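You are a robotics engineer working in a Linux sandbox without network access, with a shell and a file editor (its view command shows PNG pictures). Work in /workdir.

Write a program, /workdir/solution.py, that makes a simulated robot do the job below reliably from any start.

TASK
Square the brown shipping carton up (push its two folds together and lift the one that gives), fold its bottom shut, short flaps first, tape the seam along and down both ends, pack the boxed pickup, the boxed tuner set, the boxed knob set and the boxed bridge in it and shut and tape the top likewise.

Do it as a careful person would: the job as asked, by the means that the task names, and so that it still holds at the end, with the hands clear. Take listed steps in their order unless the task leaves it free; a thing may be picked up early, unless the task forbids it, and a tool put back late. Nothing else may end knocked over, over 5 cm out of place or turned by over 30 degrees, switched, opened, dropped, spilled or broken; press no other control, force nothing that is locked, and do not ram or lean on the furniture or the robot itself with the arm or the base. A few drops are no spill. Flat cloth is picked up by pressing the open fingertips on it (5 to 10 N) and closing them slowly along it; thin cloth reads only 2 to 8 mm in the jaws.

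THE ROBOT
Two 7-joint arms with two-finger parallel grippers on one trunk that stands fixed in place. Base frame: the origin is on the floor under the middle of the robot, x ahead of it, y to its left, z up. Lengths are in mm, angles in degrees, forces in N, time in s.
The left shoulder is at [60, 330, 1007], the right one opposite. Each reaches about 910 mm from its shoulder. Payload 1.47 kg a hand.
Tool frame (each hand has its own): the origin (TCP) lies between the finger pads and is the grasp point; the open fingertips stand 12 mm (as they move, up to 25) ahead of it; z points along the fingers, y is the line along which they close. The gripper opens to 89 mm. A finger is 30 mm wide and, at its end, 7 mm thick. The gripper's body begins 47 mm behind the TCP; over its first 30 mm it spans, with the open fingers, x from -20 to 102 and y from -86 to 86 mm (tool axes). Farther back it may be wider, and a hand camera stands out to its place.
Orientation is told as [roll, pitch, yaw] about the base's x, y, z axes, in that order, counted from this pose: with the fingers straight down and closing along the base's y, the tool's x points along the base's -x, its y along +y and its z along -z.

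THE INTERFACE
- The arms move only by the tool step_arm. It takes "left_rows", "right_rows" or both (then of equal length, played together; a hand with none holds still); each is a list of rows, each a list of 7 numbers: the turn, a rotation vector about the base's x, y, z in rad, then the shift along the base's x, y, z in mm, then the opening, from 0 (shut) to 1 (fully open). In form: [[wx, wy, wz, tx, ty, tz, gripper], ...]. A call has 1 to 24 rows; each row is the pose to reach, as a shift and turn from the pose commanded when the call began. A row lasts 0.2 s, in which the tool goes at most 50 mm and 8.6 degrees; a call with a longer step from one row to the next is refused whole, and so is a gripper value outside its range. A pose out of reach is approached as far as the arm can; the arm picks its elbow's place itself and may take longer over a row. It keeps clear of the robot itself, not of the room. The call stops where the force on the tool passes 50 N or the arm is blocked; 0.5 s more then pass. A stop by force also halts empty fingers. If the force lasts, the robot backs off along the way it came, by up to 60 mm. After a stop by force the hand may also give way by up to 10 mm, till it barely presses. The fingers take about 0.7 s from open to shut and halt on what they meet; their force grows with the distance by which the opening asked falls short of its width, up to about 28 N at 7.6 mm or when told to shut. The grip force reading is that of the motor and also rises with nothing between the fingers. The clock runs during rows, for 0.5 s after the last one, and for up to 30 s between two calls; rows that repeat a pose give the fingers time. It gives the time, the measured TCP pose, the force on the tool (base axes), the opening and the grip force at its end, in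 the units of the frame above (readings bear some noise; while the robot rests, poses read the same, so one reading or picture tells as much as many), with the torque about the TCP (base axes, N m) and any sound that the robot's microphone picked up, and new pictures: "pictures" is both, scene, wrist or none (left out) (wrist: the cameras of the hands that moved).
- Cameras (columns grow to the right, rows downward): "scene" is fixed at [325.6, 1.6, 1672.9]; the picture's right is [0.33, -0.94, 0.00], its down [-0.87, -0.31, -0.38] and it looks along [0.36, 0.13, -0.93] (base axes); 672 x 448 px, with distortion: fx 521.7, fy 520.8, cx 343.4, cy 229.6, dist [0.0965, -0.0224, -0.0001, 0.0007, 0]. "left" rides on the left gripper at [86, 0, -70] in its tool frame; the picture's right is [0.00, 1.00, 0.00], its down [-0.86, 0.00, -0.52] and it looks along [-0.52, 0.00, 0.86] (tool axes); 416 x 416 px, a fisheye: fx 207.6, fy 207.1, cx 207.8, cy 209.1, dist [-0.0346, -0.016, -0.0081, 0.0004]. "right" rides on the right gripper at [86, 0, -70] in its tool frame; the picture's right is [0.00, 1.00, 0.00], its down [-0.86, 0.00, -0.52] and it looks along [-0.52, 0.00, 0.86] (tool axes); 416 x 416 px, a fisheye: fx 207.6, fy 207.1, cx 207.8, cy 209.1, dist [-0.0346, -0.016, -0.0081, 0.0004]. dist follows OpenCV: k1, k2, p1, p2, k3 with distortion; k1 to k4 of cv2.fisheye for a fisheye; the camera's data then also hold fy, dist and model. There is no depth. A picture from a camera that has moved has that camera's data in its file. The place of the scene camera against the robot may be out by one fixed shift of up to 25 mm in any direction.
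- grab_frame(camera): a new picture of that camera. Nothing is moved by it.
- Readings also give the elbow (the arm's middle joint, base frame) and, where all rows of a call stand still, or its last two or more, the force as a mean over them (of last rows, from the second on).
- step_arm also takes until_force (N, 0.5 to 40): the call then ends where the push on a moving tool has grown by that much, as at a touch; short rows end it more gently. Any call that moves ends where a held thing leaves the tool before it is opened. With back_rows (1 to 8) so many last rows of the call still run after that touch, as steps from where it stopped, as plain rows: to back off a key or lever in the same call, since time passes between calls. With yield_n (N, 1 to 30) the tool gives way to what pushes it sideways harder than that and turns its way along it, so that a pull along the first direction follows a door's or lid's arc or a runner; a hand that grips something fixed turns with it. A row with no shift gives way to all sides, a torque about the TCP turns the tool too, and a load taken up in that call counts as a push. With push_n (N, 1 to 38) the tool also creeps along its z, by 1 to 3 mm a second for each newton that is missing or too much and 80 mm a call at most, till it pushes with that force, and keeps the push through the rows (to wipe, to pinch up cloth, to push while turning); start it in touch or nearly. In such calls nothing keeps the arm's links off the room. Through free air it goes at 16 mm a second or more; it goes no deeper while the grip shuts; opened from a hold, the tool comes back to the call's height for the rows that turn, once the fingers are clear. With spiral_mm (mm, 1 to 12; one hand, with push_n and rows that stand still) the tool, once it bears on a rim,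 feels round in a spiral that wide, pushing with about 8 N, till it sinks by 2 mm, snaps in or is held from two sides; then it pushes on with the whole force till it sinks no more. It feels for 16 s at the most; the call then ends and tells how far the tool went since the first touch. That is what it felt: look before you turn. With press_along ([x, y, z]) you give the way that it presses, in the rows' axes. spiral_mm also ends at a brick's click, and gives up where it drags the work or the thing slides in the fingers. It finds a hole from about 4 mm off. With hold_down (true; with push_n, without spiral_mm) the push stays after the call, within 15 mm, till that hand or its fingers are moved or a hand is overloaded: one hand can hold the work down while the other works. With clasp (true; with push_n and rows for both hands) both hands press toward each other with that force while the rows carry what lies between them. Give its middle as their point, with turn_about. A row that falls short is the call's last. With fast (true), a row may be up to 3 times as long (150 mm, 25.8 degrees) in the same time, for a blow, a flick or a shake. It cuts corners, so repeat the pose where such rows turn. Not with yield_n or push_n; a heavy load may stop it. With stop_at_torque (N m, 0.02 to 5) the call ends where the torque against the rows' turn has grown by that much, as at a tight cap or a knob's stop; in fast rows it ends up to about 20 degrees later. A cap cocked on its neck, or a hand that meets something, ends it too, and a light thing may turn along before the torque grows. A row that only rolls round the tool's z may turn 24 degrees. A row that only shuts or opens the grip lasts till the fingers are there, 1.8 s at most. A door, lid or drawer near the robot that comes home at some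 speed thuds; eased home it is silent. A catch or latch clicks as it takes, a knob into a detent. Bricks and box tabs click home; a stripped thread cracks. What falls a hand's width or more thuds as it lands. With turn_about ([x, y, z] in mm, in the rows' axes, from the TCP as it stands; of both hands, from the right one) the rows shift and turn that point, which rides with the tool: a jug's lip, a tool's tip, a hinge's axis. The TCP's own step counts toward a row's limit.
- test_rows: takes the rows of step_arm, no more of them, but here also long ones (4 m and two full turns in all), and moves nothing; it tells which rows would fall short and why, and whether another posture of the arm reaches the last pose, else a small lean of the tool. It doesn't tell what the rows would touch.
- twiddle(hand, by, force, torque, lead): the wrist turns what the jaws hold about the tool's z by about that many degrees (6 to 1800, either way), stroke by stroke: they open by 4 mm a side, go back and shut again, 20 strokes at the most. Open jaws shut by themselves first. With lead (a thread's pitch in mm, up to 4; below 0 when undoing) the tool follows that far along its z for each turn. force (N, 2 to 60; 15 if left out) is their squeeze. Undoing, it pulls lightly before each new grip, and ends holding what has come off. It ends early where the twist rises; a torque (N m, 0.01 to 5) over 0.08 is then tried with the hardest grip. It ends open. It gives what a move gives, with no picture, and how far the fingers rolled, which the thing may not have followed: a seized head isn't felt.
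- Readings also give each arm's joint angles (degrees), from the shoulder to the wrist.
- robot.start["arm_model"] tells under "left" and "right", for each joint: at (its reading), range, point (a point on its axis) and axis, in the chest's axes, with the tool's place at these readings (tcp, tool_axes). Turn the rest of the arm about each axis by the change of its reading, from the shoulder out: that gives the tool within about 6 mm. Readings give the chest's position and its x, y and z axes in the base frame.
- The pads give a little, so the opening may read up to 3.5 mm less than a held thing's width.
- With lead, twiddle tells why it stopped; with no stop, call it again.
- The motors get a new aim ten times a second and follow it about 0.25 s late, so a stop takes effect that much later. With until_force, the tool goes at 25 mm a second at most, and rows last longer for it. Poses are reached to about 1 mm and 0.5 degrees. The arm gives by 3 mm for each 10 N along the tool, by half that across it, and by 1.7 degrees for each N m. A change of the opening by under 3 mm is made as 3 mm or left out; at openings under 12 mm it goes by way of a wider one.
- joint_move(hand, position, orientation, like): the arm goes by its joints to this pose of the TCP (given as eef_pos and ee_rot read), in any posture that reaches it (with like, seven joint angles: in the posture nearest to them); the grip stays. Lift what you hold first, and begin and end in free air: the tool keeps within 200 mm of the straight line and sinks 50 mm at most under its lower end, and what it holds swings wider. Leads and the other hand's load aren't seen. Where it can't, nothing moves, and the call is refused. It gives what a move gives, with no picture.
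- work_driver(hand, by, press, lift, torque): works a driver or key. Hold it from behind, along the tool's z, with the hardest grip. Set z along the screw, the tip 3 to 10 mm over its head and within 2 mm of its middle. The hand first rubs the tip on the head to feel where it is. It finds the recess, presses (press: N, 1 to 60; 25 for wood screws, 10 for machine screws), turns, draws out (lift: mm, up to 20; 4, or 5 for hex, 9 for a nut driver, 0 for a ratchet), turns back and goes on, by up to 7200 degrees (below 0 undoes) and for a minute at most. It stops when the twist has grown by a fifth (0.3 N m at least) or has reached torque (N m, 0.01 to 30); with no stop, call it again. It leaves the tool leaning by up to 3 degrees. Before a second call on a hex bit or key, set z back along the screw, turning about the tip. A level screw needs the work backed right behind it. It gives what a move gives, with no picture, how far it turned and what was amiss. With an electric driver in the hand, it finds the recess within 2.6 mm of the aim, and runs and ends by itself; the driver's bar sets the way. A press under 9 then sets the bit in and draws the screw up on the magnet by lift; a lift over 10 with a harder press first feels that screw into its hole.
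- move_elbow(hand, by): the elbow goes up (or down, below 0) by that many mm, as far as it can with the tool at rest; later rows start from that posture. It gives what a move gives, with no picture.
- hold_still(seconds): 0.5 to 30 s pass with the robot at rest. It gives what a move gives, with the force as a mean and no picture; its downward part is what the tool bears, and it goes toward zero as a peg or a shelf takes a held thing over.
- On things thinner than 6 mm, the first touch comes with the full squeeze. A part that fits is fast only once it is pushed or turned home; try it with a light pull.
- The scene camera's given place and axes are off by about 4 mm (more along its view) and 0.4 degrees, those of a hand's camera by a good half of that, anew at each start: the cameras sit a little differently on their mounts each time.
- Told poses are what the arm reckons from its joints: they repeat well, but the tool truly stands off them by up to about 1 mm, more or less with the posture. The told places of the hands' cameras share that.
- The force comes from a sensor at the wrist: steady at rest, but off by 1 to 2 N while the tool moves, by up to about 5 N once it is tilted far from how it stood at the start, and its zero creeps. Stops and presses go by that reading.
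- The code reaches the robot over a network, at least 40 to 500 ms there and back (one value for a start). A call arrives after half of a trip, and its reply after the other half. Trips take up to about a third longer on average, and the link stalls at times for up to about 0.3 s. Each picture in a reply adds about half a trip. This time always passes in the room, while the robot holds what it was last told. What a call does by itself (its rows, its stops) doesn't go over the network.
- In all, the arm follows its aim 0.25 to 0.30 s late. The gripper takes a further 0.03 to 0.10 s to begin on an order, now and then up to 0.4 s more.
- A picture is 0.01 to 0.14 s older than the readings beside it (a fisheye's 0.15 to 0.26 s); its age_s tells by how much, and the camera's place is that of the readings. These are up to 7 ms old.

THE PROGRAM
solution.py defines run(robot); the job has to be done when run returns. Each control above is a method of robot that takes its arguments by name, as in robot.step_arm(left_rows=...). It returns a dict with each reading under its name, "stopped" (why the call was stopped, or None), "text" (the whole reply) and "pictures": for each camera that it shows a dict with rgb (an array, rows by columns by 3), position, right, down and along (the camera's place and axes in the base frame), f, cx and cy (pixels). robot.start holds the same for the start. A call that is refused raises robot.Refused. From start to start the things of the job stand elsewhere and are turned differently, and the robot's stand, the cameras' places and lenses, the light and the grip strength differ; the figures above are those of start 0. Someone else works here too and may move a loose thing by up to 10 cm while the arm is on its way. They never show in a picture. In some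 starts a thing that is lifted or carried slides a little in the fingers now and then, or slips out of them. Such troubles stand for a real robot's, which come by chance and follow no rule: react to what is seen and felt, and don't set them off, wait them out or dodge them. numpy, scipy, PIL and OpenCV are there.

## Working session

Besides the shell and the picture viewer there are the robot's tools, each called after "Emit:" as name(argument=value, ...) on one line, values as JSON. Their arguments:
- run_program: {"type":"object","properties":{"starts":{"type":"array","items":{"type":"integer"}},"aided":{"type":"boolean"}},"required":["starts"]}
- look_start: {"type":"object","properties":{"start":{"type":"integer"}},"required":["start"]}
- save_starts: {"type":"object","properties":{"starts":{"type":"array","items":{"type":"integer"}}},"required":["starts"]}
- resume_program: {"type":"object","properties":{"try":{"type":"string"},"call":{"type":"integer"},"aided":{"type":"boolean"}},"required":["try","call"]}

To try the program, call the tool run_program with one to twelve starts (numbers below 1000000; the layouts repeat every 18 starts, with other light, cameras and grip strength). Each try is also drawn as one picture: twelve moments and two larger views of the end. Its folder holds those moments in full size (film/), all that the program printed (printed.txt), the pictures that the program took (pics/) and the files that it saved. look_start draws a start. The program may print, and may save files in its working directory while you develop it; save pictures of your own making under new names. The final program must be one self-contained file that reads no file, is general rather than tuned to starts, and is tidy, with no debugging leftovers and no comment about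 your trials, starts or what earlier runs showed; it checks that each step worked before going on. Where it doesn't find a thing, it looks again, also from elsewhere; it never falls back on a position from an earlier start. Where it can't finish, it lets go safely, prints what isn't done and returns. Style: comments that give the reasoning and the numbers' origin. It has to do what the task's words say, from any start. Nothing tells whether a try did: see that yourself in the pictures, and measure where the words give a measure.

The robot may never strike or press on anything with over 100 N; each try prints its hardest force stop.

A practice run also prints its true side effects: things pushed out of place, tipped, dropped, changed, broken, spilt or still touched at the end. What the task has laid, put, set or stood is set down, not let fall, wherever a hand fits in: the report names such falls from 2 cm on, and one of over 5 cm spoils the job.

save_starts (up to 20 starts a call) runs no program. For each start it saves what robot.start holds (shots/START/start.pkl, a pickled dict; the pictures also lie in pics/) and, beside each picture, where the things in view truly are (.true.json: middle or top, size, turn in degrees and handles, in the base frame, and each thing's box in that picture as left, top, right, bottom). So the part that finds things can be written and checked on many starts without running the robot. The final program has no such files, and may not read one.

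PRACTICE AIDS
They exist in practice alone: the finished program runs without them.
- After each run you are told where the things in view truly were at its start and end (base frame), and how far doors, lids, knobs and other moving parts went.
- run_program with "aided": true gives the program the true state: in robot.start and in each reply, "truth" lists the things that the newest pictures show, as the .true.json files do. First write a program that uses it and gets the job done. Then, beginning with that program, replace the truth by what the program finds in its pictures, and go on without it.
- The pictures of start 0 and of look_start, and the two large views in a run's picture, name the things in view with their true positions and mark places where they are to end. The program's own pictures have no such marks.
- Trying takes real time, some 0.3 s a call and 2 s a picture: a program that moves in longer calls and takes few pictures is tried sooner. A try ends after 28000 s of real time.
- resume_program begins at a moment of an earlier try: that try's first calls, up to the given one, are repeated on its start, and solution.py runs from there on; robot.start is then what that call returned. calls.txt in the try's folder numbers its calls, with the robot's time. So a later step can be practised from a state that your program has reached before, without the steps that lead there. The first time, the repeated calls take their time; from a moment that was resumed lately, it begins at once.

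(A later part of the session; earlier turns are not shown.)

```bash
cd /workdir && ls && wc -l src/*.py && cat mka.sh
```

```text
__pycache__
arms_gap.py
cam.py
dry.py
dry2.sh
ev.py
ik.py
kin.py
last.sh
lay.py
mk.sh
mka.sh
montage.py
mv.sh
pics
plan.py
py
reach.py
runs
shots
solution.py
src
src_old
start0
sub.py
tab.py
tmp
views.py
    17 src/e1.py
    18 src/e2.py
    15 src/e3.py
    20 src/e4.py
    24 src/e5.py
    15 src/e6.py
    10 src/e7.py
    19 src/e8.py
    29 src/f1.py
    26 src/f2.py
    21 src/f3.py
    39 src/f4.py
    39 src/f5.py
    20 src/f6.py
    14 src/f7.py
    16 src/g1.py
    21 src/g2.py
    21 src/g3.py
    10 src/g4.py
    22 src/g5.py
    17 src/g6.py
    15 src/g7.py
    34 src/g8.py
    20 src/h1.py
    31 src/i1.py
    19 src/i2.py
   406 src/p0_head.py
    99 src/p1_truth.py
   194 src/p1a_fit.py
   255 src/p1b_find.py
   216 src/p2_plan.py
   574 src/p3_steps.py
   401 src/p4_run.py
    89 src/p9_dev.py
    19 src/x1.py
     6 src/x2.py
    44 src/x3.py
    13 src/x4.py
   136 src/xlib.py
  3004 total
#!/bin/bash
cd /workdir; ./mk.sh src/p0_head.py src/p1a_fit.py src/p1b_find.py src/p2_plan.py src/p3_steps.py src/p4_run.py "$@"
```

```bash
cd /workdir && cat src/p4_run.py
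```

```text
# ------------------------------------------------------------------ the job

# Places (x, y of the left hand, lean ahead) from which the two cameras together see the whole bench.
VIEWPOINTS = (520, 200, 0), (600, 150, 25), (560, 420, 25), (430, 300, 0)


def viewpoint(x, y, lean):
    return lambda side: Pose(np.array([x, y * side, 1060.0]), turn(Y, -lean) @ leaning(side * Y), 1.0)


def end_view(carton, end, hand):
    """A pose from which a camera sees the tape on an end wall."""
    out = HANDS[hand] * carton.u
    if end > 0:
        return within_reach(hand, Pose(carton.at(125, 0, LID + 60) + 70 * out, leaning(out + carton.e), 1.0))
    return Pose(carton.at(-195, 0, LID + 65), turn(carton.u, -25) @ leaning(out + 0.1 * carton.e), 1.0)


class Job:
    """The steps in their order. Each is checked by sight, and tried again if it has not worked."""

    def __init__(self, robot):
        self.arms = Arms(robot)
        self.eyes = Eyes(robot, self.arms)
        self.gun = Gun(self.arms, self.eyes)
        self.bench, self.unseen = None, set()
        self.flat = self.site = self.carton = None      # where the carton lies, where it is to stand, where it stands
        self.flaps, self.views = OPEN, []               # the last look at the standing carton
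        self.levels = {1: FLOOR, -1: FLOOR}             # the top of the stack at each end
        self.grasp = self.seat = None                   # where the box in work was taken, and where it was left
        self.strips = 0                                 # strips laid on this seam without trouble

    def steps(self):
        """(what, how, check) of each step."""
        def shutting(end):
            return [('fold the short %s flaps' % end, self.fold_short, partial(self.creased, ('far', 'near'), 36)),
                    ('fold the long %s flaps' % end, self.fold_long, partial(self.creased, ('left', 'right'), 28)),
                    ('tape the %s' % end, self.tape, self.taped),
                    ('put the gun back', self.restore_gun, self.gun_at_home)]

        return [('square the carton up', self.square, self.stands), *shutting('bottom'),
                ('turn the carton over', self.turn_over, self.upright),
                *(('pack the ' + name, partial(self.pack, name), partial(self.packed, name)) for name in BOXES),
                *shutting('top')]

    def achieve(self, what, how, check):
        def attempt(action):
            try:
                return action()
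            except Trouble as trouble:
                print('Trying to %s: %s.' % (what, trouble))
                self.let_go()
                self.survey()
                return False

        for _ in range(5):
            attempt(how)
            if attempt(check):
                return
        raise Trouble('five tries to %s failed' % what)

    def let_go(self):
        """Set down whatever is held, and take both hands up."""
        arms = self.arms
        for _ in range(3):
            try:
                if arms.clasping:
                    arms.clasping = False
                    arms.move(mm=5, until=5, **{h: shifted(pose, -120 * Z) for h, pose in arms.aim.items()})
                if arms.holding['right'] == 'gun':
                    self.gun.put_back() if self.gun.seat else self.gun.release()
                for hand in HANDS:
                    if arms.holding[hand]:
                        return_box(arms, hand, self.grasp)
                arms.move(mm=8, **{h: shifted(pose, -25 * pose.R[:, 2]) for h, pose in arms.aim.items() if pose.p[2] < 1000})
                self.rise()
                return
            except Trouble as trouble:
                print('Letting go: %s.' % trouble)

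    # Looking

    def rise(self):
        height = (self.carton.c[2] if self.carton else ON_FLAPS) + LONG_RISE + LONG_FLAP + 40
        self.arms.move(**{h: over(h, pose, height) for h, pose in self.arms.aim.items() if pose.p[2] < height - 1})

    def travel(self, pose):
        """Both hands go up over the flaps, and on to `pose(side)`."""
        self.rise()
        try:
            self.arms.move(**{h: self.arms.swing(h, pose(side)) for h, side in HANDS.items()})
        except FellShort:       # a joint is at its limit, and only another posture gets there
            for hand, side in HANDS.items():
                self.arms.joint_move(hand, pose(side))
            self.arms.both(pose)
        for hand in HANDS:
            self.arms.elbow_up(hand)

    def wake(self):
        first = viewpoint(*VIEWPOINTS[0])
        for hand, side in HANDS.items():
            self.arms.joint_move(hand, first(side))
        self.arms.both(first)
        for hand in HANDS:
            self.eyes.calibrate(hand)
        self.survey()
        self.need(*self.unseen)
        self.gun.home = self.bench.gun

    def survey(self):
        """Find all that lies on the bench, from one viewpoint after another as long as something is missing."""
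        views = []
        standing = [self.carton.corners(HALF_LONG, HALF_WIDE, LONG_RISE + LONG_FLAP)] if self.carton else []
        self.unseen = {'gun', *(self.bench.boxes if self.bench else BOXES), *(() if self.carton else ['carton'])}
        for point in VIEWPOINTS:
            self.travel(viewpoint(*point))
            views += self.eyes.views(standing)
            self.bench = self.bench or find_bench(views)
            if self.bench:
                self.unseen = {name for name in self.unseen if not self.spot(name, views, self.bench.area)}
            if not self.unseen:
                return

    def spot(self, name, views, area):
        """Look for a thing in an area, and note and tell where it is seen."""
        bench = self.bench
        if name == 'carton':
            seen = find_flat(views, area, self.flat)
            self.flat = seen or self.flat
        elif name == 'gun':
            seen = find_gun(views, area, bench.gun)
            bench.gun = seen or bench.gun
        else:
            seen = find_box(views, area, name, bench.boxes[name], tumbled=bool(self.grasp))
            bench.boxes[name] = seen or bench.boxes[name]
        return seen

    def need(self, *names):
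        missing = sorted(self.unseen.intersection(names))
        if missing:
            raise Trouble('not to be seen: ' + ', '.join(missing))

    def approach(self, name, last, radius, **stops):
        """Go down to a thing, looking at each stop, since someone may move it. Tells just where it is."""
        for poses in zip(*stops.values()):
            self.arms.move(**dict(zip(stops, poses)))
            seen = self.spot(name, [self.eyes.view(hand) for hand in stops], around(last, radius))
            if not seen or seen.off(last) > 12:
                raise Trouble('the %s is no longer where it was' % name)
        return seen

    def look(self, *states):
        """Look at the standing carton from both sides, or else from above; its flaps may be in these states."""
        last = self.carton
        for pose in (lambda side: Pose(last.at(0, 100 * side, 215), leaning(side * last.u, 25), 1.0),
                     viewpoint(*VIEWPOINTS[0])):
            self.travel(pose)
            if self.see(self.eyes.views(), *states):
                return
        raise Trouble('the carton is not to be seen as it should stand')

    def see(self, views, *states):
        found = find_carton(views, self.carton, states)
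        if found:
            (self.carton, self.flaps), self.views = found, views
        return bool(found)

    def bends(self, names):
        return [flap_angle(self.views, self.carton, self.flaps, name) for name in names]

    # The carton

    def square(self):
        arms, self.site = self.arms, None
        for _ in range(5):
            self.need('carton')
            mirror = 1 if self.flat.e[0] > 0 else -1
            flat = Place(*self.flat.c, wrap(self.flat.yaw, 180))
            site = self.bench.taping_place(ON_FLAPS)
            goal = self.bench.squaring_place(flat, mirror, site)
            stop = on_top if goal.off(flat) > 1 else beside_fold
            seen = self.approach('carton', self.flat, 300, **{h: [on_top(flat, side, 85)] for h, side in HANDS.items()})
            flat = Place(*seen.c, wrap(seen.yaw, 180))
            arms.both(lambda side: [stop(flat, side, 85), stop(flat, side, 22)])
            if stop is beside_fold:
                self.site = site
                square_up(arms, flat, mirror, site)
                return
            slide_flat(arms, flat, goal)
            self.survey()
        raise Trouble('it does not slide to where the fingers have room')

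    def stands(self):
        if not self.site:
            return False
        self.carton = self.site
        try:
            self.look(OPEN)
        except Trouble:
            self.carton = None
            raise
        return True

    def fold_short(self):
        if self.carton.c[2] < ON_FLAPS - 1:
            self.shift(self.bench.taping_place(UPRIGHT, self.carton))
        self.look(OPEN, HALF_FOLDED)
        # Over a stack, a flap can go past flat only until its edge comes down on the box.
        deepest = {end: min(125, 94 + math.degrees(math.asin(min(1, (CEILING - level) / SHORT_FLAP))))
                   for end, level in self.levels.items()}
        fold_short_flaps(self.arms, self.carton, dict(zip((1, -1), self.bends(('far', 'near')))), deepest)

    def fold_long(self):
        self.strips = 0
        fold_long_flaps(self.arms, self.carton, self.bends(('left', 'right')))

    def creased(self, names, least):
        self.look(OPEN, HALF_FOLDED, FOLDED)
        return min(self.bends(names)) > least

    def turn_over(self):
        self.look(SHUT)
        turn_over(self.arms, self.carton, self.site)
        self.carton = self.site.raised(UPRIGHT)

    def upright(self):
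        if self.carton.c[2] > UPRIGHT + 1:
            return False
        self.look(OPEN)
        return True

    def shift(self, goal):
        if goal is not self.carton:
            self.look(OPEN)
            slide_carton(self.arms, self.carton, goal)
            self.carton = goal
            self.look(OPEN)

    # The tape

    def ready_gun(self):
        """A gun that has fallen is first laid as the hand needs it."""
        for _ in range(3):
            self.need('gun')
            if self.bench.gun_is_ready(self.carton):
                return
            arms, way = self.arms, self.bench.way_to_gun(self.carton)
            if not way:
                break
            grasp, goal = way
            self.rise()
            self.park('left')
            arms.move(right=arms.swing('right', over('right', grasp, max(CARRY_HEIGHT, arms.aim['right'].p[2]))))
            arms.elbow_up('right')
            arms.move(mm=25, right=[shifted(grasp, -k * grasp.R[:, 2]) for k in (90, 50)])
            self.gun.relay(grasp, self.bench.gun, goal)
            self.survey()
        raise Trouble('the gun lies where the hand cannot take it')

    def fetch_gun(self):
        arms, place = self.arms, self.bench.gun
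        above = Pose(place.at(30, 0, 150), leaning(place.e), 0.55)
        arms.move(right=[Pose(above.p + 100 * Z, leaning(place.e - place.u), 0.55), above])
        arms.elbow_up('right')
        place = self.approach('gun', place, 240, right=[above, shifted(gun_grasp(place), 65 * Z)])
        arms.move(right=shifted(gun_grasp(place), 50 * Z))
        self.gun.take(place)

    def return_gun(self):
        self.gun.put_back()
        if not self.spot('gun', [self.eyes.view('right')], around(self.gun.home, 240)):
            raise Trouble('the gun is not where it was laid')

    def gun_at_home(self):
        gun, home = self.bench.gun, self.gun.home
        return 'gun' not in self.unseen and max(norm(gun.at(*corner) - home.at(*corner)) for corner in ((-100, 0), (100, 80))) < 30

    def restore_gun(self):
        if not self.gun_at_home():
            self.ready_gun()
            self.fetch_gun()
            self.return_gun()

    def tape(self):
        self.ready_gun()
        self.look(FOLDED, SHUT)
        hold_shut(self.arms, self.carton)
        if not self.see(self.eyes.views(), SHUT):
            raise Trouble('the flaps are not shut under the hand')
        self.fetch_gun()
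        self.gun.tape(self.carton)
        self.strips += 1
        self.return_gun()

    def taped(self):
        self.look(FOLDED, SHUT)
        carton = self.carton
        if self.flaps is not SHUT or not tape_shows(self.views, carton.at(-100, 0, LID), carton.at(100, 0, LID), carton.u):
            return False
        hands = min((dict(zip((1, -1), order)) for order in itertools.permutations(HANDS)),
                    key=lambda hands: sum(strain(hand, end_view(carton, end, hand)) for end, hand in hands.items()))
        self.arms.move(**{hand: self.arms.swing(hand, end_view(carton, end, hand)) for end, hand in hands.items()})
        ends = [tape_shows([self.eyes.view(hand)], *(carton.at(end * HALF_LONG, 0, LID - down) for down in (6, 38)), carton.u)
                for end, hand in hands.items()]
        # In the walls' shade the tape can be too faint to see. Two strips laid by feel will do then.
        return all(ends) or self.strips > 1

    # The boxes

    def park(self, hand):
        """A hand makes room for the other, and keeps the carton in view."""
        side = HANDS[hand]
        pose = Pose(self.carton.at(-60, 230 * side, 230), leaning(side * self.carton.u, 20), 1.0)
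        if norm(pose.p - self.arms.aim[hand].p) > 30:
            self.arms.move(**{hand: self.arms.swing(hand, pose)})

    def fetch(self, name):
        """Grasp a box and lift it, after making room for the hand if need be. Tells which hand has it."""
        arms, bench = self.arms, self.bench
        for _ in range(10):
            self.need(name)
            box, way = bench.boxes[name], bench.way_to(name, self.carton)
            if not way:
                goal = bench.packing_place(name, self.carton)
                if not goal:
                    break
                self.shift(goal)
                continue
            hand, pose, pulled = way
            self.park(OTHER[hand])
            arms.move(**{hand: arms.swing(hand, over(hand, pose))})
            seen = self.approach(name, box, 130, **{hand: [over(hand, pose, TABLE + 150), shifted(pose, 33 * Z)]})
            pose = moved_with(pose, box, seen)
            arms.move(**{hand: shifted(pose, 28 * Z)})
            if not pulled:
                self.grasp = pose
                grasp_box(arms, hand, seen, pose)
                return hand
            slide_box(arms, hand, pose, pulled)
            if not self.spot(name, [self.eyes.view(hand)], around(seen, 290)):
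                self.survey()
        raise Trouble('no hand gets at it')

    def stow(self, hand, box):
        """Set a held box on its own stack or, if something is in the way there, wherever the flaps will shut over it."""
        arms, own = self.arms, BOXES[box.name][1]
        for end, lenient in ((own, False), (own, True), (-own, True)):
            level = self.levels[end]
            arms.move(**{hand: arms.swing(hand, over(hand, stack_pose(self.carton, box.size, end, level, 14)))})
            held = arms.pose(hand)
            load = held.p + np.array(list(itertools.product((-HAND_BACK, 45), (-28, 28), (8, 50)))) @ held.R.T
            if not self.see(self.eyes.views([load]), OPEN):
                raise Trouble('the carton is not to be seen')
            level = set_box(arms, hand, box, self.carton, end, level, CEILING - 4 - level - box.size[2] if lenient else 14)
            if level:
                return end, level
        raise Trouble('something in the carton is in its way')

    def pack(self, name):
        hand = self.fetch(name)
        try:
            self.seat = (hand, *self.stow(hand, self.bench.boxes[name]))
        except Dropped as drop:
            if self.carton.gap(drop.where[None], HALF_LONG, HALF_WIDE) < 30:
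                self.seat = hand, BOXES[name][1], self.levels[BOXES[name][1]]
            raise

    def packed(self, name):
        """The box shows where it was set, or it was last over the carton and is nowhere on the bench."""
        if not self.seat:
            return False
        (hand, end, level), box, self.seat = self.seat, self.bench.boxes[name], None
        views = self.eyes.views()
        self.see(views, OPEN)
        pose = stack_pose(self.carton, box.size, end, level, 2)
        x, y, _ = pose.p + (box.size[0] / 2 - HAND_BACK) * pose.R[:, 0]
        guesses = (box.at_place(Place(x, y, level + box.size[2] / 2, bearing(pose.R[:, 0]) + half)) for half in (0, 180))
        if best_of((fit_box([views[hand == 'right']], guess, 15, 15) for guess in guesses), 0.55):
            self.levels[end] = level + box.size[2]
        else:
            self.survey()
            if name not in self.unseen:
                return False
        self.grasp = None
        del self.bench.boxes[name]
        return True


def run(robot):
    job = Job(robot)
    to_do = job.steps()
    try:
        job.wake()
        while to_do:
            job.achieve(*to_do[0])
            del to_do[0]
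    except Trouble as trouble:
        print('Stopped: %s. Not done: %s.' % (trouble, '; '.join(step[0] for step in to_do)))
    job.let_go()
```

```bash
cd /workdir && cat src/p0_head.py
```

```text
"""Set up a shipping carton, tape its bottom, pack four boxes and tape its top.

Lengths are in mm, angles in degrees and forces in N, all in the base frame.
A carton's own axes are e (along the seam, away from the robot) and u (across
it, to the left). Sizes of the carton, the gun, the boxes and the hand were
measured on the things themselves; where they stand is always taken from
pictures.
"""
import itertools
import math
import re
from collections import namedtuple
from functools import partial

import cv2
import numpy as np
from scipy import ndimage
from scipy.spatial.transform import Rotation

X, Y, Z = np.eye(3)
HANDS = {'left': 1, 'right': -1}        # the side of the robot that each is on
OTHER = {'left': 'right', 'right': 'left'}
TABLE = 740.0

# The carton. Flaps hinge on the middle of the 3.5 mm board.
BOARD = 3.5
HALF_LONG, HALF_WIDE, HALF_HIGH = 108.75, 78.25, 50.5   # outside of the walls
LONG_HINGE, LONG_RISE, LONG_FLAP = 76.5, 51.0, 75.0
SHORT_HINGE, SHORT_RISE, SHORT_FLAP = 107.0, 47.0, 77.0
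LID = LONG_RISE + BOARD / 2             # middle of the walls to a shut end
ON_FLAPS = TABLE + LONG_RISE + LONG_FLAP    # height of that middle, bottom up
UPRIGHT = TABLE + LID                       # and standing on the taped bottom
FLOOR = TABLE + 7.5                         # two layers of flaps
FLAT_DEEP, FLAT_WIDE = 126.0, 180.0         # half sizes when it lies flat

# The boxes in the order of packing: size, and the end of the carton they go to.
# Two stacks of equal height (64 mm) leave the most room under the short flaps.
BOXES = {'pickup': ((90, 52, 36), -1), 'tuner set': ((100, 50, 34), 1),
         'knob set': ((75, 45, 30), 1), 'bridge': ((88, 48, 28), -1)}

# The gun, in the axes of the hand that holds it (x to its tip, y to the
# roller's side, z across it), from the grip just behind the roll.
GUN_HALF = 29.0
ROLLER, ROLLER_RADIUS = np.array([183.5, 33.5, 0.0]), 12.0
ROLL, ROLL_RADIUS = np.array([79.5, -26.5, 0.0]), 55.0
HUB = ROLL - 25.5 * Z                   # the middle of the roll's face that the camera sees
HANDLE_END, HANDLE_HALF = -112.0, 12.0


class Trouble(Exception):
    """A step didn't work; the message says what was seen or felt."""


class FellShort(Trouble):
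    """An arm didn't reach its pose, though nothing was in its way."""


class Dropped(Trouble):
    """A held thing left the fingers."""

    def __init__(self, message, where):
        super().__init__(message)
        self.where = where


# ------------------------------------------------------------------ geometry

def sin(degrees):
    return math.sin(math.radians(degrees))


def cos(degrees):
    return math.cos(math.radians(degrees))


def wrap(degrees, period=360):
    return (degrees + period / 2) % period - period / 2


def bearing(v):
    return math.degrees(math.atan2(v[1], v[0]))


def norm(v):
    return float(np.linalg.norm(v))


def unit(v):
    return np.asarray(v, float) / norm(v)


def turn(axis, degrees):
    return Rotation.from_rotvec(unit(axis) * math.radians(degrees)).as_matrix()


def rotation_vector(R):
    return Rotation.from_matrix(R).as_rotvec()


def axes(z, x):
    """The orientation with this z axis and its x as near to `x` as can be."""
    z = unit(z)
    x = unit(x - z * (x @ z))
    return np.column_stack([x, np.cross(z, x), z])


class Place:
    """Where a thing stands on the table: its middle and its turn about z."""

    def __init__(self, x, y, z, yaw):
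        self.c, self.yaw = np.array([x, y, z], float), float(yaw)
        self.e = np.array([cos(yaw), sin(yaw), 0.0])
        self.u = np.cross(Z, self.e)
        self.R = np.column_stack([self.e, self.u, Z])

    def __repr__(self):
        return '(%.0f, %.0f) turned %.0f' % (*self.c[:2], self.yaw)

    def at(self, e=0.0, u=0.0, z=0.0):
        return self.c + self.R @ (e, u, z)

    def raised(self, z):
        return Place(*self.c[:2], z, self.yaw)

    def towards(self, other, share):
        return Place(*(self.c + share * (other.c - self.c)), self.yaw + share * (other.yaw - self.yaw))

    def off(self, other):
        """About how far its corners lie from those at the other place."""
        return norm((self.c - other.c)[:2]) + abs(wrap(self.yaw - other.yaw, 180))

    def corners(self, *half):
        return self.c + np.array(list(itertools.product(*((-h, h) for h in half)))) @ self.R.T

    def gap(self, points, *half):
        """Least distance of the points from a block here (below 0: inside)."""
        over = np.abs((points - self.c) @ self.R)[:, :len(half)] - half
        outside = np.linalg.norm(np.maximum(over, 0), axis=1)
        return float((outside + np.minimum(over.max(axis=1), 0)).min())


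class Box(Place):
    """One of the boxes as it rests: its size along e, u and z, and whether its printed top is up."""

    def __init__(self, name, size, printed, place):
        super().__init__(*place.c, place.yaw)
        self.name, self.size, self.printed = name, np.array(size, float), printed

    def at_place(self, place):
        return Box(self.name, self.size, self.printed, place)


# ------------------------------------------------------------------ the hand

Pose = namedtuple('Pose', 'p R grip', defaults=[None])     # grip None: as it is
JAWS = 89.0
PAD = 15.0      # half the width of a finger


def tip_length(grip):
    """The fingertips swing forward as the jaws close."""
    return float(np.interp(grip, [0, 0.35, 0.7, 1], [25, 24.5, 21.5, 12]))


def leaning(camera_side, lean=0.0, up=Z):
    """Fingers against `up`, the wrist leaning over to the camera's side."""
    side = unit(camera_side)
    return axes(-cos(lean) * up - sin(lean) * side, side)


def tips(point, R, grip, edge=0.0):
    """The fingers' ends at `point`; `edge` picks a place across their width."""
    return Pose(point - R @ (edge, 0, tip_length(grip)), R, grip)


def touching(point, normal, R, grip):
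    """The foremost edge of the fingers on the plane through `point`."""
    ahead = PAD * abs(normal @ R[:, 0]) + (JAWS / 2 * grip + 7) * abs(normal @ R[:, 1])
    return tips(point + ahead * normal, R, grip)


def shifted(pose, by, grip=None):
    return Pose(pose.p + by, pose.R, pose.grip if grip is None else grip)


def moved_with(pose, old, new):
    """A pose planned for a thing at `old`, for the same thing at `new`."""
    R = turn(Z, wrap(new.yaw - old.yaw, 180))
    return Pose(new.c + R @ (pose.p - old.c), R @ pose.R, pose.grip)


def hand_outline(pose):
    """Points on the outside of the hand and the wrist."""
    w = pose.grip * JAWS
    rings = [(15, w / 2 + 7, tip_length(pose.grip)), (15, w / 2 + 13, -15), (8, 52 + 0.42 * w, -50),
             (30, 54, -50), (34, 54, -105), (37, 54, -160), (42, 42, -205), (48, 48, -250)]
    points = [(i * x, j * y, z) for x, y, z in rings for i in (-1, 0, 1) for j in (-1, 0, 1)]
    camera = itertools.product((75, 110), (-13, 13), (-63, -97))
    plug = itertools.product((-58,), (-15, 15), (-80, -118))
    return pose.p + np.array([*points, *camera, *plug]) @ pose.R.T


def from_shoulder(hand, point):
    return point - (60, 330 * HANDS[hand], 1007)


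def stretch(hand, pose):
    """Distance from the shoulder to the wrist; the straight arm makes 649.

    The wrist lies 247 behind the TCP and 76 to the side, which the arm turns
    to the shoulder (both from the arm's model).
    """
    z = pose.R[:, 2]
    v = from_shoulder(hand, pose.p - 247 * z)
    return math.hypot(v @ z, norm(np.cross(v, z)) - 76)


def within_reach(hand, pose):
    """The pose, drawn towards the shoulder as far as the reach needs."""
    home = -unit(from_shoulder(hand, pose.p) * (1, 1, 0))
    while stretch(hand, pose) > 632:
        pose = shifted(pose, 5 * home)
    return pose


def posture(hand, pose):
    """The joint angles that give a pose with the elbow straight up.

    From the arm's model: upper arm and forearm are 297.7 and 351.2 long and
    cranked by 10.2 and 12.7 degrees. The side to which the wrist's offset points
    depends on the forearm's direction, so a few rounds are needed.
    """
    side, x, z = HANDS[hand], pose.R[:, 0], pose.R[:, 2]
    flange = from_shoulder(hand, pose.p - 247 * z)
    forearm = unit(flange) - 0.7 * Z
    for _ in range(4):
        offset = unit(forearm - z * (forearm @ z))
        wrist = flange - 76 * offset
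        reach, out = min(max(norm(wrist), 60), 648), unit(wrist * (1, 1, 0))
        at_shoulder, at_wrist = (math.degrees(math.acos((a * a + reach ** 2 - b * b) / (2 * a * reach)))
                                 for a, b in ((297.7, 351.2), (351.2, 297.7)))
        shoulder = bearing((wrist[2], wrist @ out)) - at_shoulder - 10.2
        elbow = at_shoulder + at_wrist + 22.9
        forearm = sin(shoulder + elbow) * out + cos(shoulder + elbow) * Z
    across = np.array([-out[1], out[0], 0])
    under = cos(shoulder + elbow) * out - sin(shoulder + elbow) * Z
    return [-side * bearing(out), shoulder, 0, elbow, -side * bearing((z @ under, z @ across)),
            math.degrees(math.acos(np.clip(forearm @ z, -1, 1))), side * bearing((x @ offset, pose.R[:, 1] @ offset))]


def strain(hand, pose):
    """Degrees by which a pose comes near the joints' limits or the wrist's singularity."""
    _, shoulder, _, elbow, roll, bend, spin = posture(hand, pose)
    return sum(max(0, over) for over in (-50 - shoulder, elbow - 168, abs(roll) - 155, 16 - bend, abs(spin) - 160,
                                         (stretch(hand, pose) - 610) / 2))


def twist(hand, pose):
    """The camera's side seen from the shoulder: the last joint's angle (limit 175)."""
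    return wrap(bearing(pose.R[:, 0]) - bearing(from_shoulder(hand, pose.p)))


class Arms:
    """Turns lists of poses into rows, and keeps track of what was commanded."""

    def __init__(self, robot):
        self.robot, self.now = robot, robot.start
        self.heard = ''
        self.holding = dict.fromkeys(HANDS)     # the name of what each hand holds,
        self.shut_to = dict.fromkeys(HANDS)     # and the width that it read
        self.clasping = False
        self.sent = {h: self.pose(h) for h in HANDS}
        self.aim = dict(self.sent)      # differs from `sent` only after a stop

    def pose(self, hand):
        turned = Rotation.from_euler('xyz', self.now[hand + '_ee_rot'], degrees=True).as_matrix()
        return Pose(np.array(self.now[hand + '_eef_pos'], float), turned @ np.diag([-1.0, 1.0, -1.0]),
                    min(1.0, self.width(hand) / JAWS))

    def force(self, hand):
        return np.array(self.now[hand + '_ft_force'], float)

    def width(self, hand):
        return self.now[hand + '_grip_width']

    def _call(self, control, **args):
        try:
            self.now = control(**args)
        except self.robot.Refused as refusal:
            raise Trouble('refused: %s' % refusal) from refusal

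    def _rows(self, ways, mm, degrees):
        """Even steps along the ways; both hands reach each of their poses together."""
        last = {h: self.sent[h] for h in ways}
        rows = []
        for i in range(max(map(len, ways.values()))):
            goal = {h: way[min(i, len(way) - 1)] for h, way in ways.items()}
            goal = {h: Pose(g.p, g.R, last[h].grip if g.grip is None else g.grip) for h, g in goal.items()}
            spin = {h: rotation_vector(goal[h].R @ last[h].R.T) for h in ways}
            count = max(1, *(math.ceil(max(norm(goal[h].p - last[h].p) / mm,
                                           math.degrees(norm(spin[h])) / degrees)) for h in ways))
            for share in np.arange(1, count + 1) / count:
                rows.append({h: Pose(last[h].p + share * (goal[h].p - last[h].p),
                                     Rotation.from_rotvec(share * spin[h]).as_matrix() @ last[h].R,
                                     goal[h].grip) for h in ways})
            last = goal
        return rows

    def _send(self, rows, until):
        args = {h + '_rows': [[*map(float, rotation_vector(row[h].R @ self.sent[h].R.T)),
                               *map(float, row[h].p - self.sent[h].p), float(row[h].grip)]
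                              for row in rows] for h in rows[0]}
        if until:
            args['until_force'] = until
        before = {h: self.pose(h) for h in HANDS}
        self._call(self.robot.step_arm, **args)
        self.heard += ' '.join(re.findall(r'heard:.*', self.now['text']))
        stopped = self.now['stopped']
        row = re.search(r'row (\d+)', stopped or '')
        done = min(int(row.group(1)), len(rows)) if row else len(rows)
        for h, pose in rows[done - 1].items():
            self.sent[h] = self.aim[h] = pose
        if stopped:
            # A stop sets the command of both hands to where they then were.
            for h in HANDS:
                there = self.pose(h) if h in rows[0] else before[h]
                self.sent[h] = Pose(there.p, there.R, self.sent[h].grip)
                if h in rows[0]:
                    self.aim[h] = self.sent[h]
        return stopped, done

    def move(self, mm=40, degrees=8, until=None, **ways):
        """Move the named hands through their poses, `mm` and `degrees` a row.

        With `until`, a push of that many N ends the move; tells if it did.
        """
        ways = {h: [way] if isinstance(way, Pose) else way for h, way in ways.items()}
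        self.heard = ''
        rows = self._rows(ways, mm, degrees) if ways else []
        while rows:
            stopped, done = self._send(rows[:24], until)
            self._check_held(stopped or '')
            if stopped:
                self._restore([h for h in HANDS if h not in ways])
                if until and 'as was asked' in stopped:
                    return True
                if 'left the tool' not in stopped:
                    raise Trouble(stopped)
                # That stop also comes when an empty hand just ends a push.
                rows = self._rows({h: [row[h] for row in rows[done - 1:]] for h in ways}, max(mm, 10), degrees)
            else:
                self._check_reached(ways)
                rows = rows[done:]
        return False

    def _restore(self, hands):
        """Give a hand that was bearing on something its push back after a stop."""
        for h in hands:
            if norm(self.aim[h].p - self.sent[h].p) > 1.5:
                self._send(self._rows({h: [self.aim[h]]}, 10, 4), None)

    def _check_held(self, stopped):
        for h, thing in self.holding.items():
            if thing and ('left the tool' in stopped and h + ' hand' in stopped or self.width(h) < self.shut_to[h] - 2.5):
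                self.holding[h] = None
                raise Dropped('the %s left the %s hand' % (thing, h), self.pose(h).p)

    def _check_reached(self, hands):
        for h in hands:
            pose = self.pose(h)
            # The arm gives by 0.6 mm for each N at the most.
            if norm(pose.p - self.sent[h].p) > 5 + 0.9 * norm(self.force(h)):
                self.sent[h] = self.aim[h] = Pose(pose.p, pose.R, self.sent[h].grip)
                raise FellShort('the %s hand fell short of its pose' % h)

    def both(self, way, **options):
        """Move both hands alike; `way` gives the poses for side 1 (left) or -1."""
        return self.move(**{h: way(side) for h, side in HANDS.items()}, **options)

    def grip(self, hand, grip):
        self.move(**{hand: shifted(self.aim[hand], 0, grip)})
        self.shut_to[hand] = self.width(hand)

    def swing(self, hand, goal):
        """The way to `goal` within reach, turning the wrist round the side that its joint allows."""
        start, way = self.aim[hand], []
        turned = twist(hand, goal) - twist(hand, start)
        count = math.ceil(max(abs(turned) / 31, norm(goal.p - start.p) / 155))
        for share in np.arange(1, count) / max(count, 1):
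            p = start.p + share * (goal.p - start.p)
            heading = twist(hand, start) + share * turned + bearing(from_shoulder(hand, p))
            z = start.R[:, 2] + share * (goal.R[:, 2] - start.R[:, 2])
            way.append(within_reach(hand, Pose(p, axes(z, turn(Z, heading) @ X), goal.grip)))
        return way + [goal]

    def elbow_up(self, hand):
        """Undo the drift of the posture, which rows alone let grow, at the pose held."""
        pose = self.aim[hand]
        if np.abs(np.subtract(self.now[hand + '_joint angles'], posture(hand, pose))).max() > 25:
            self.joint_move(hand, pose)

    def joint_move(self, hand, pose):
        angles = Rotation.from_matrix(pose.R @ np.diag([-1.0, 1.0, -1.0])).as_euler('xyz', degrees=True)
        self._call(self.robot.joint_move, hand=hand, position=pose.p.tolist(), orientation=angles.tolist(),
                   like=[float(a) for a in posture(hand, pose)])
        self.sent[hand] = self.aim[hand] = self.pose(hand)._replace(grip=self.sent[hand].grip)
```

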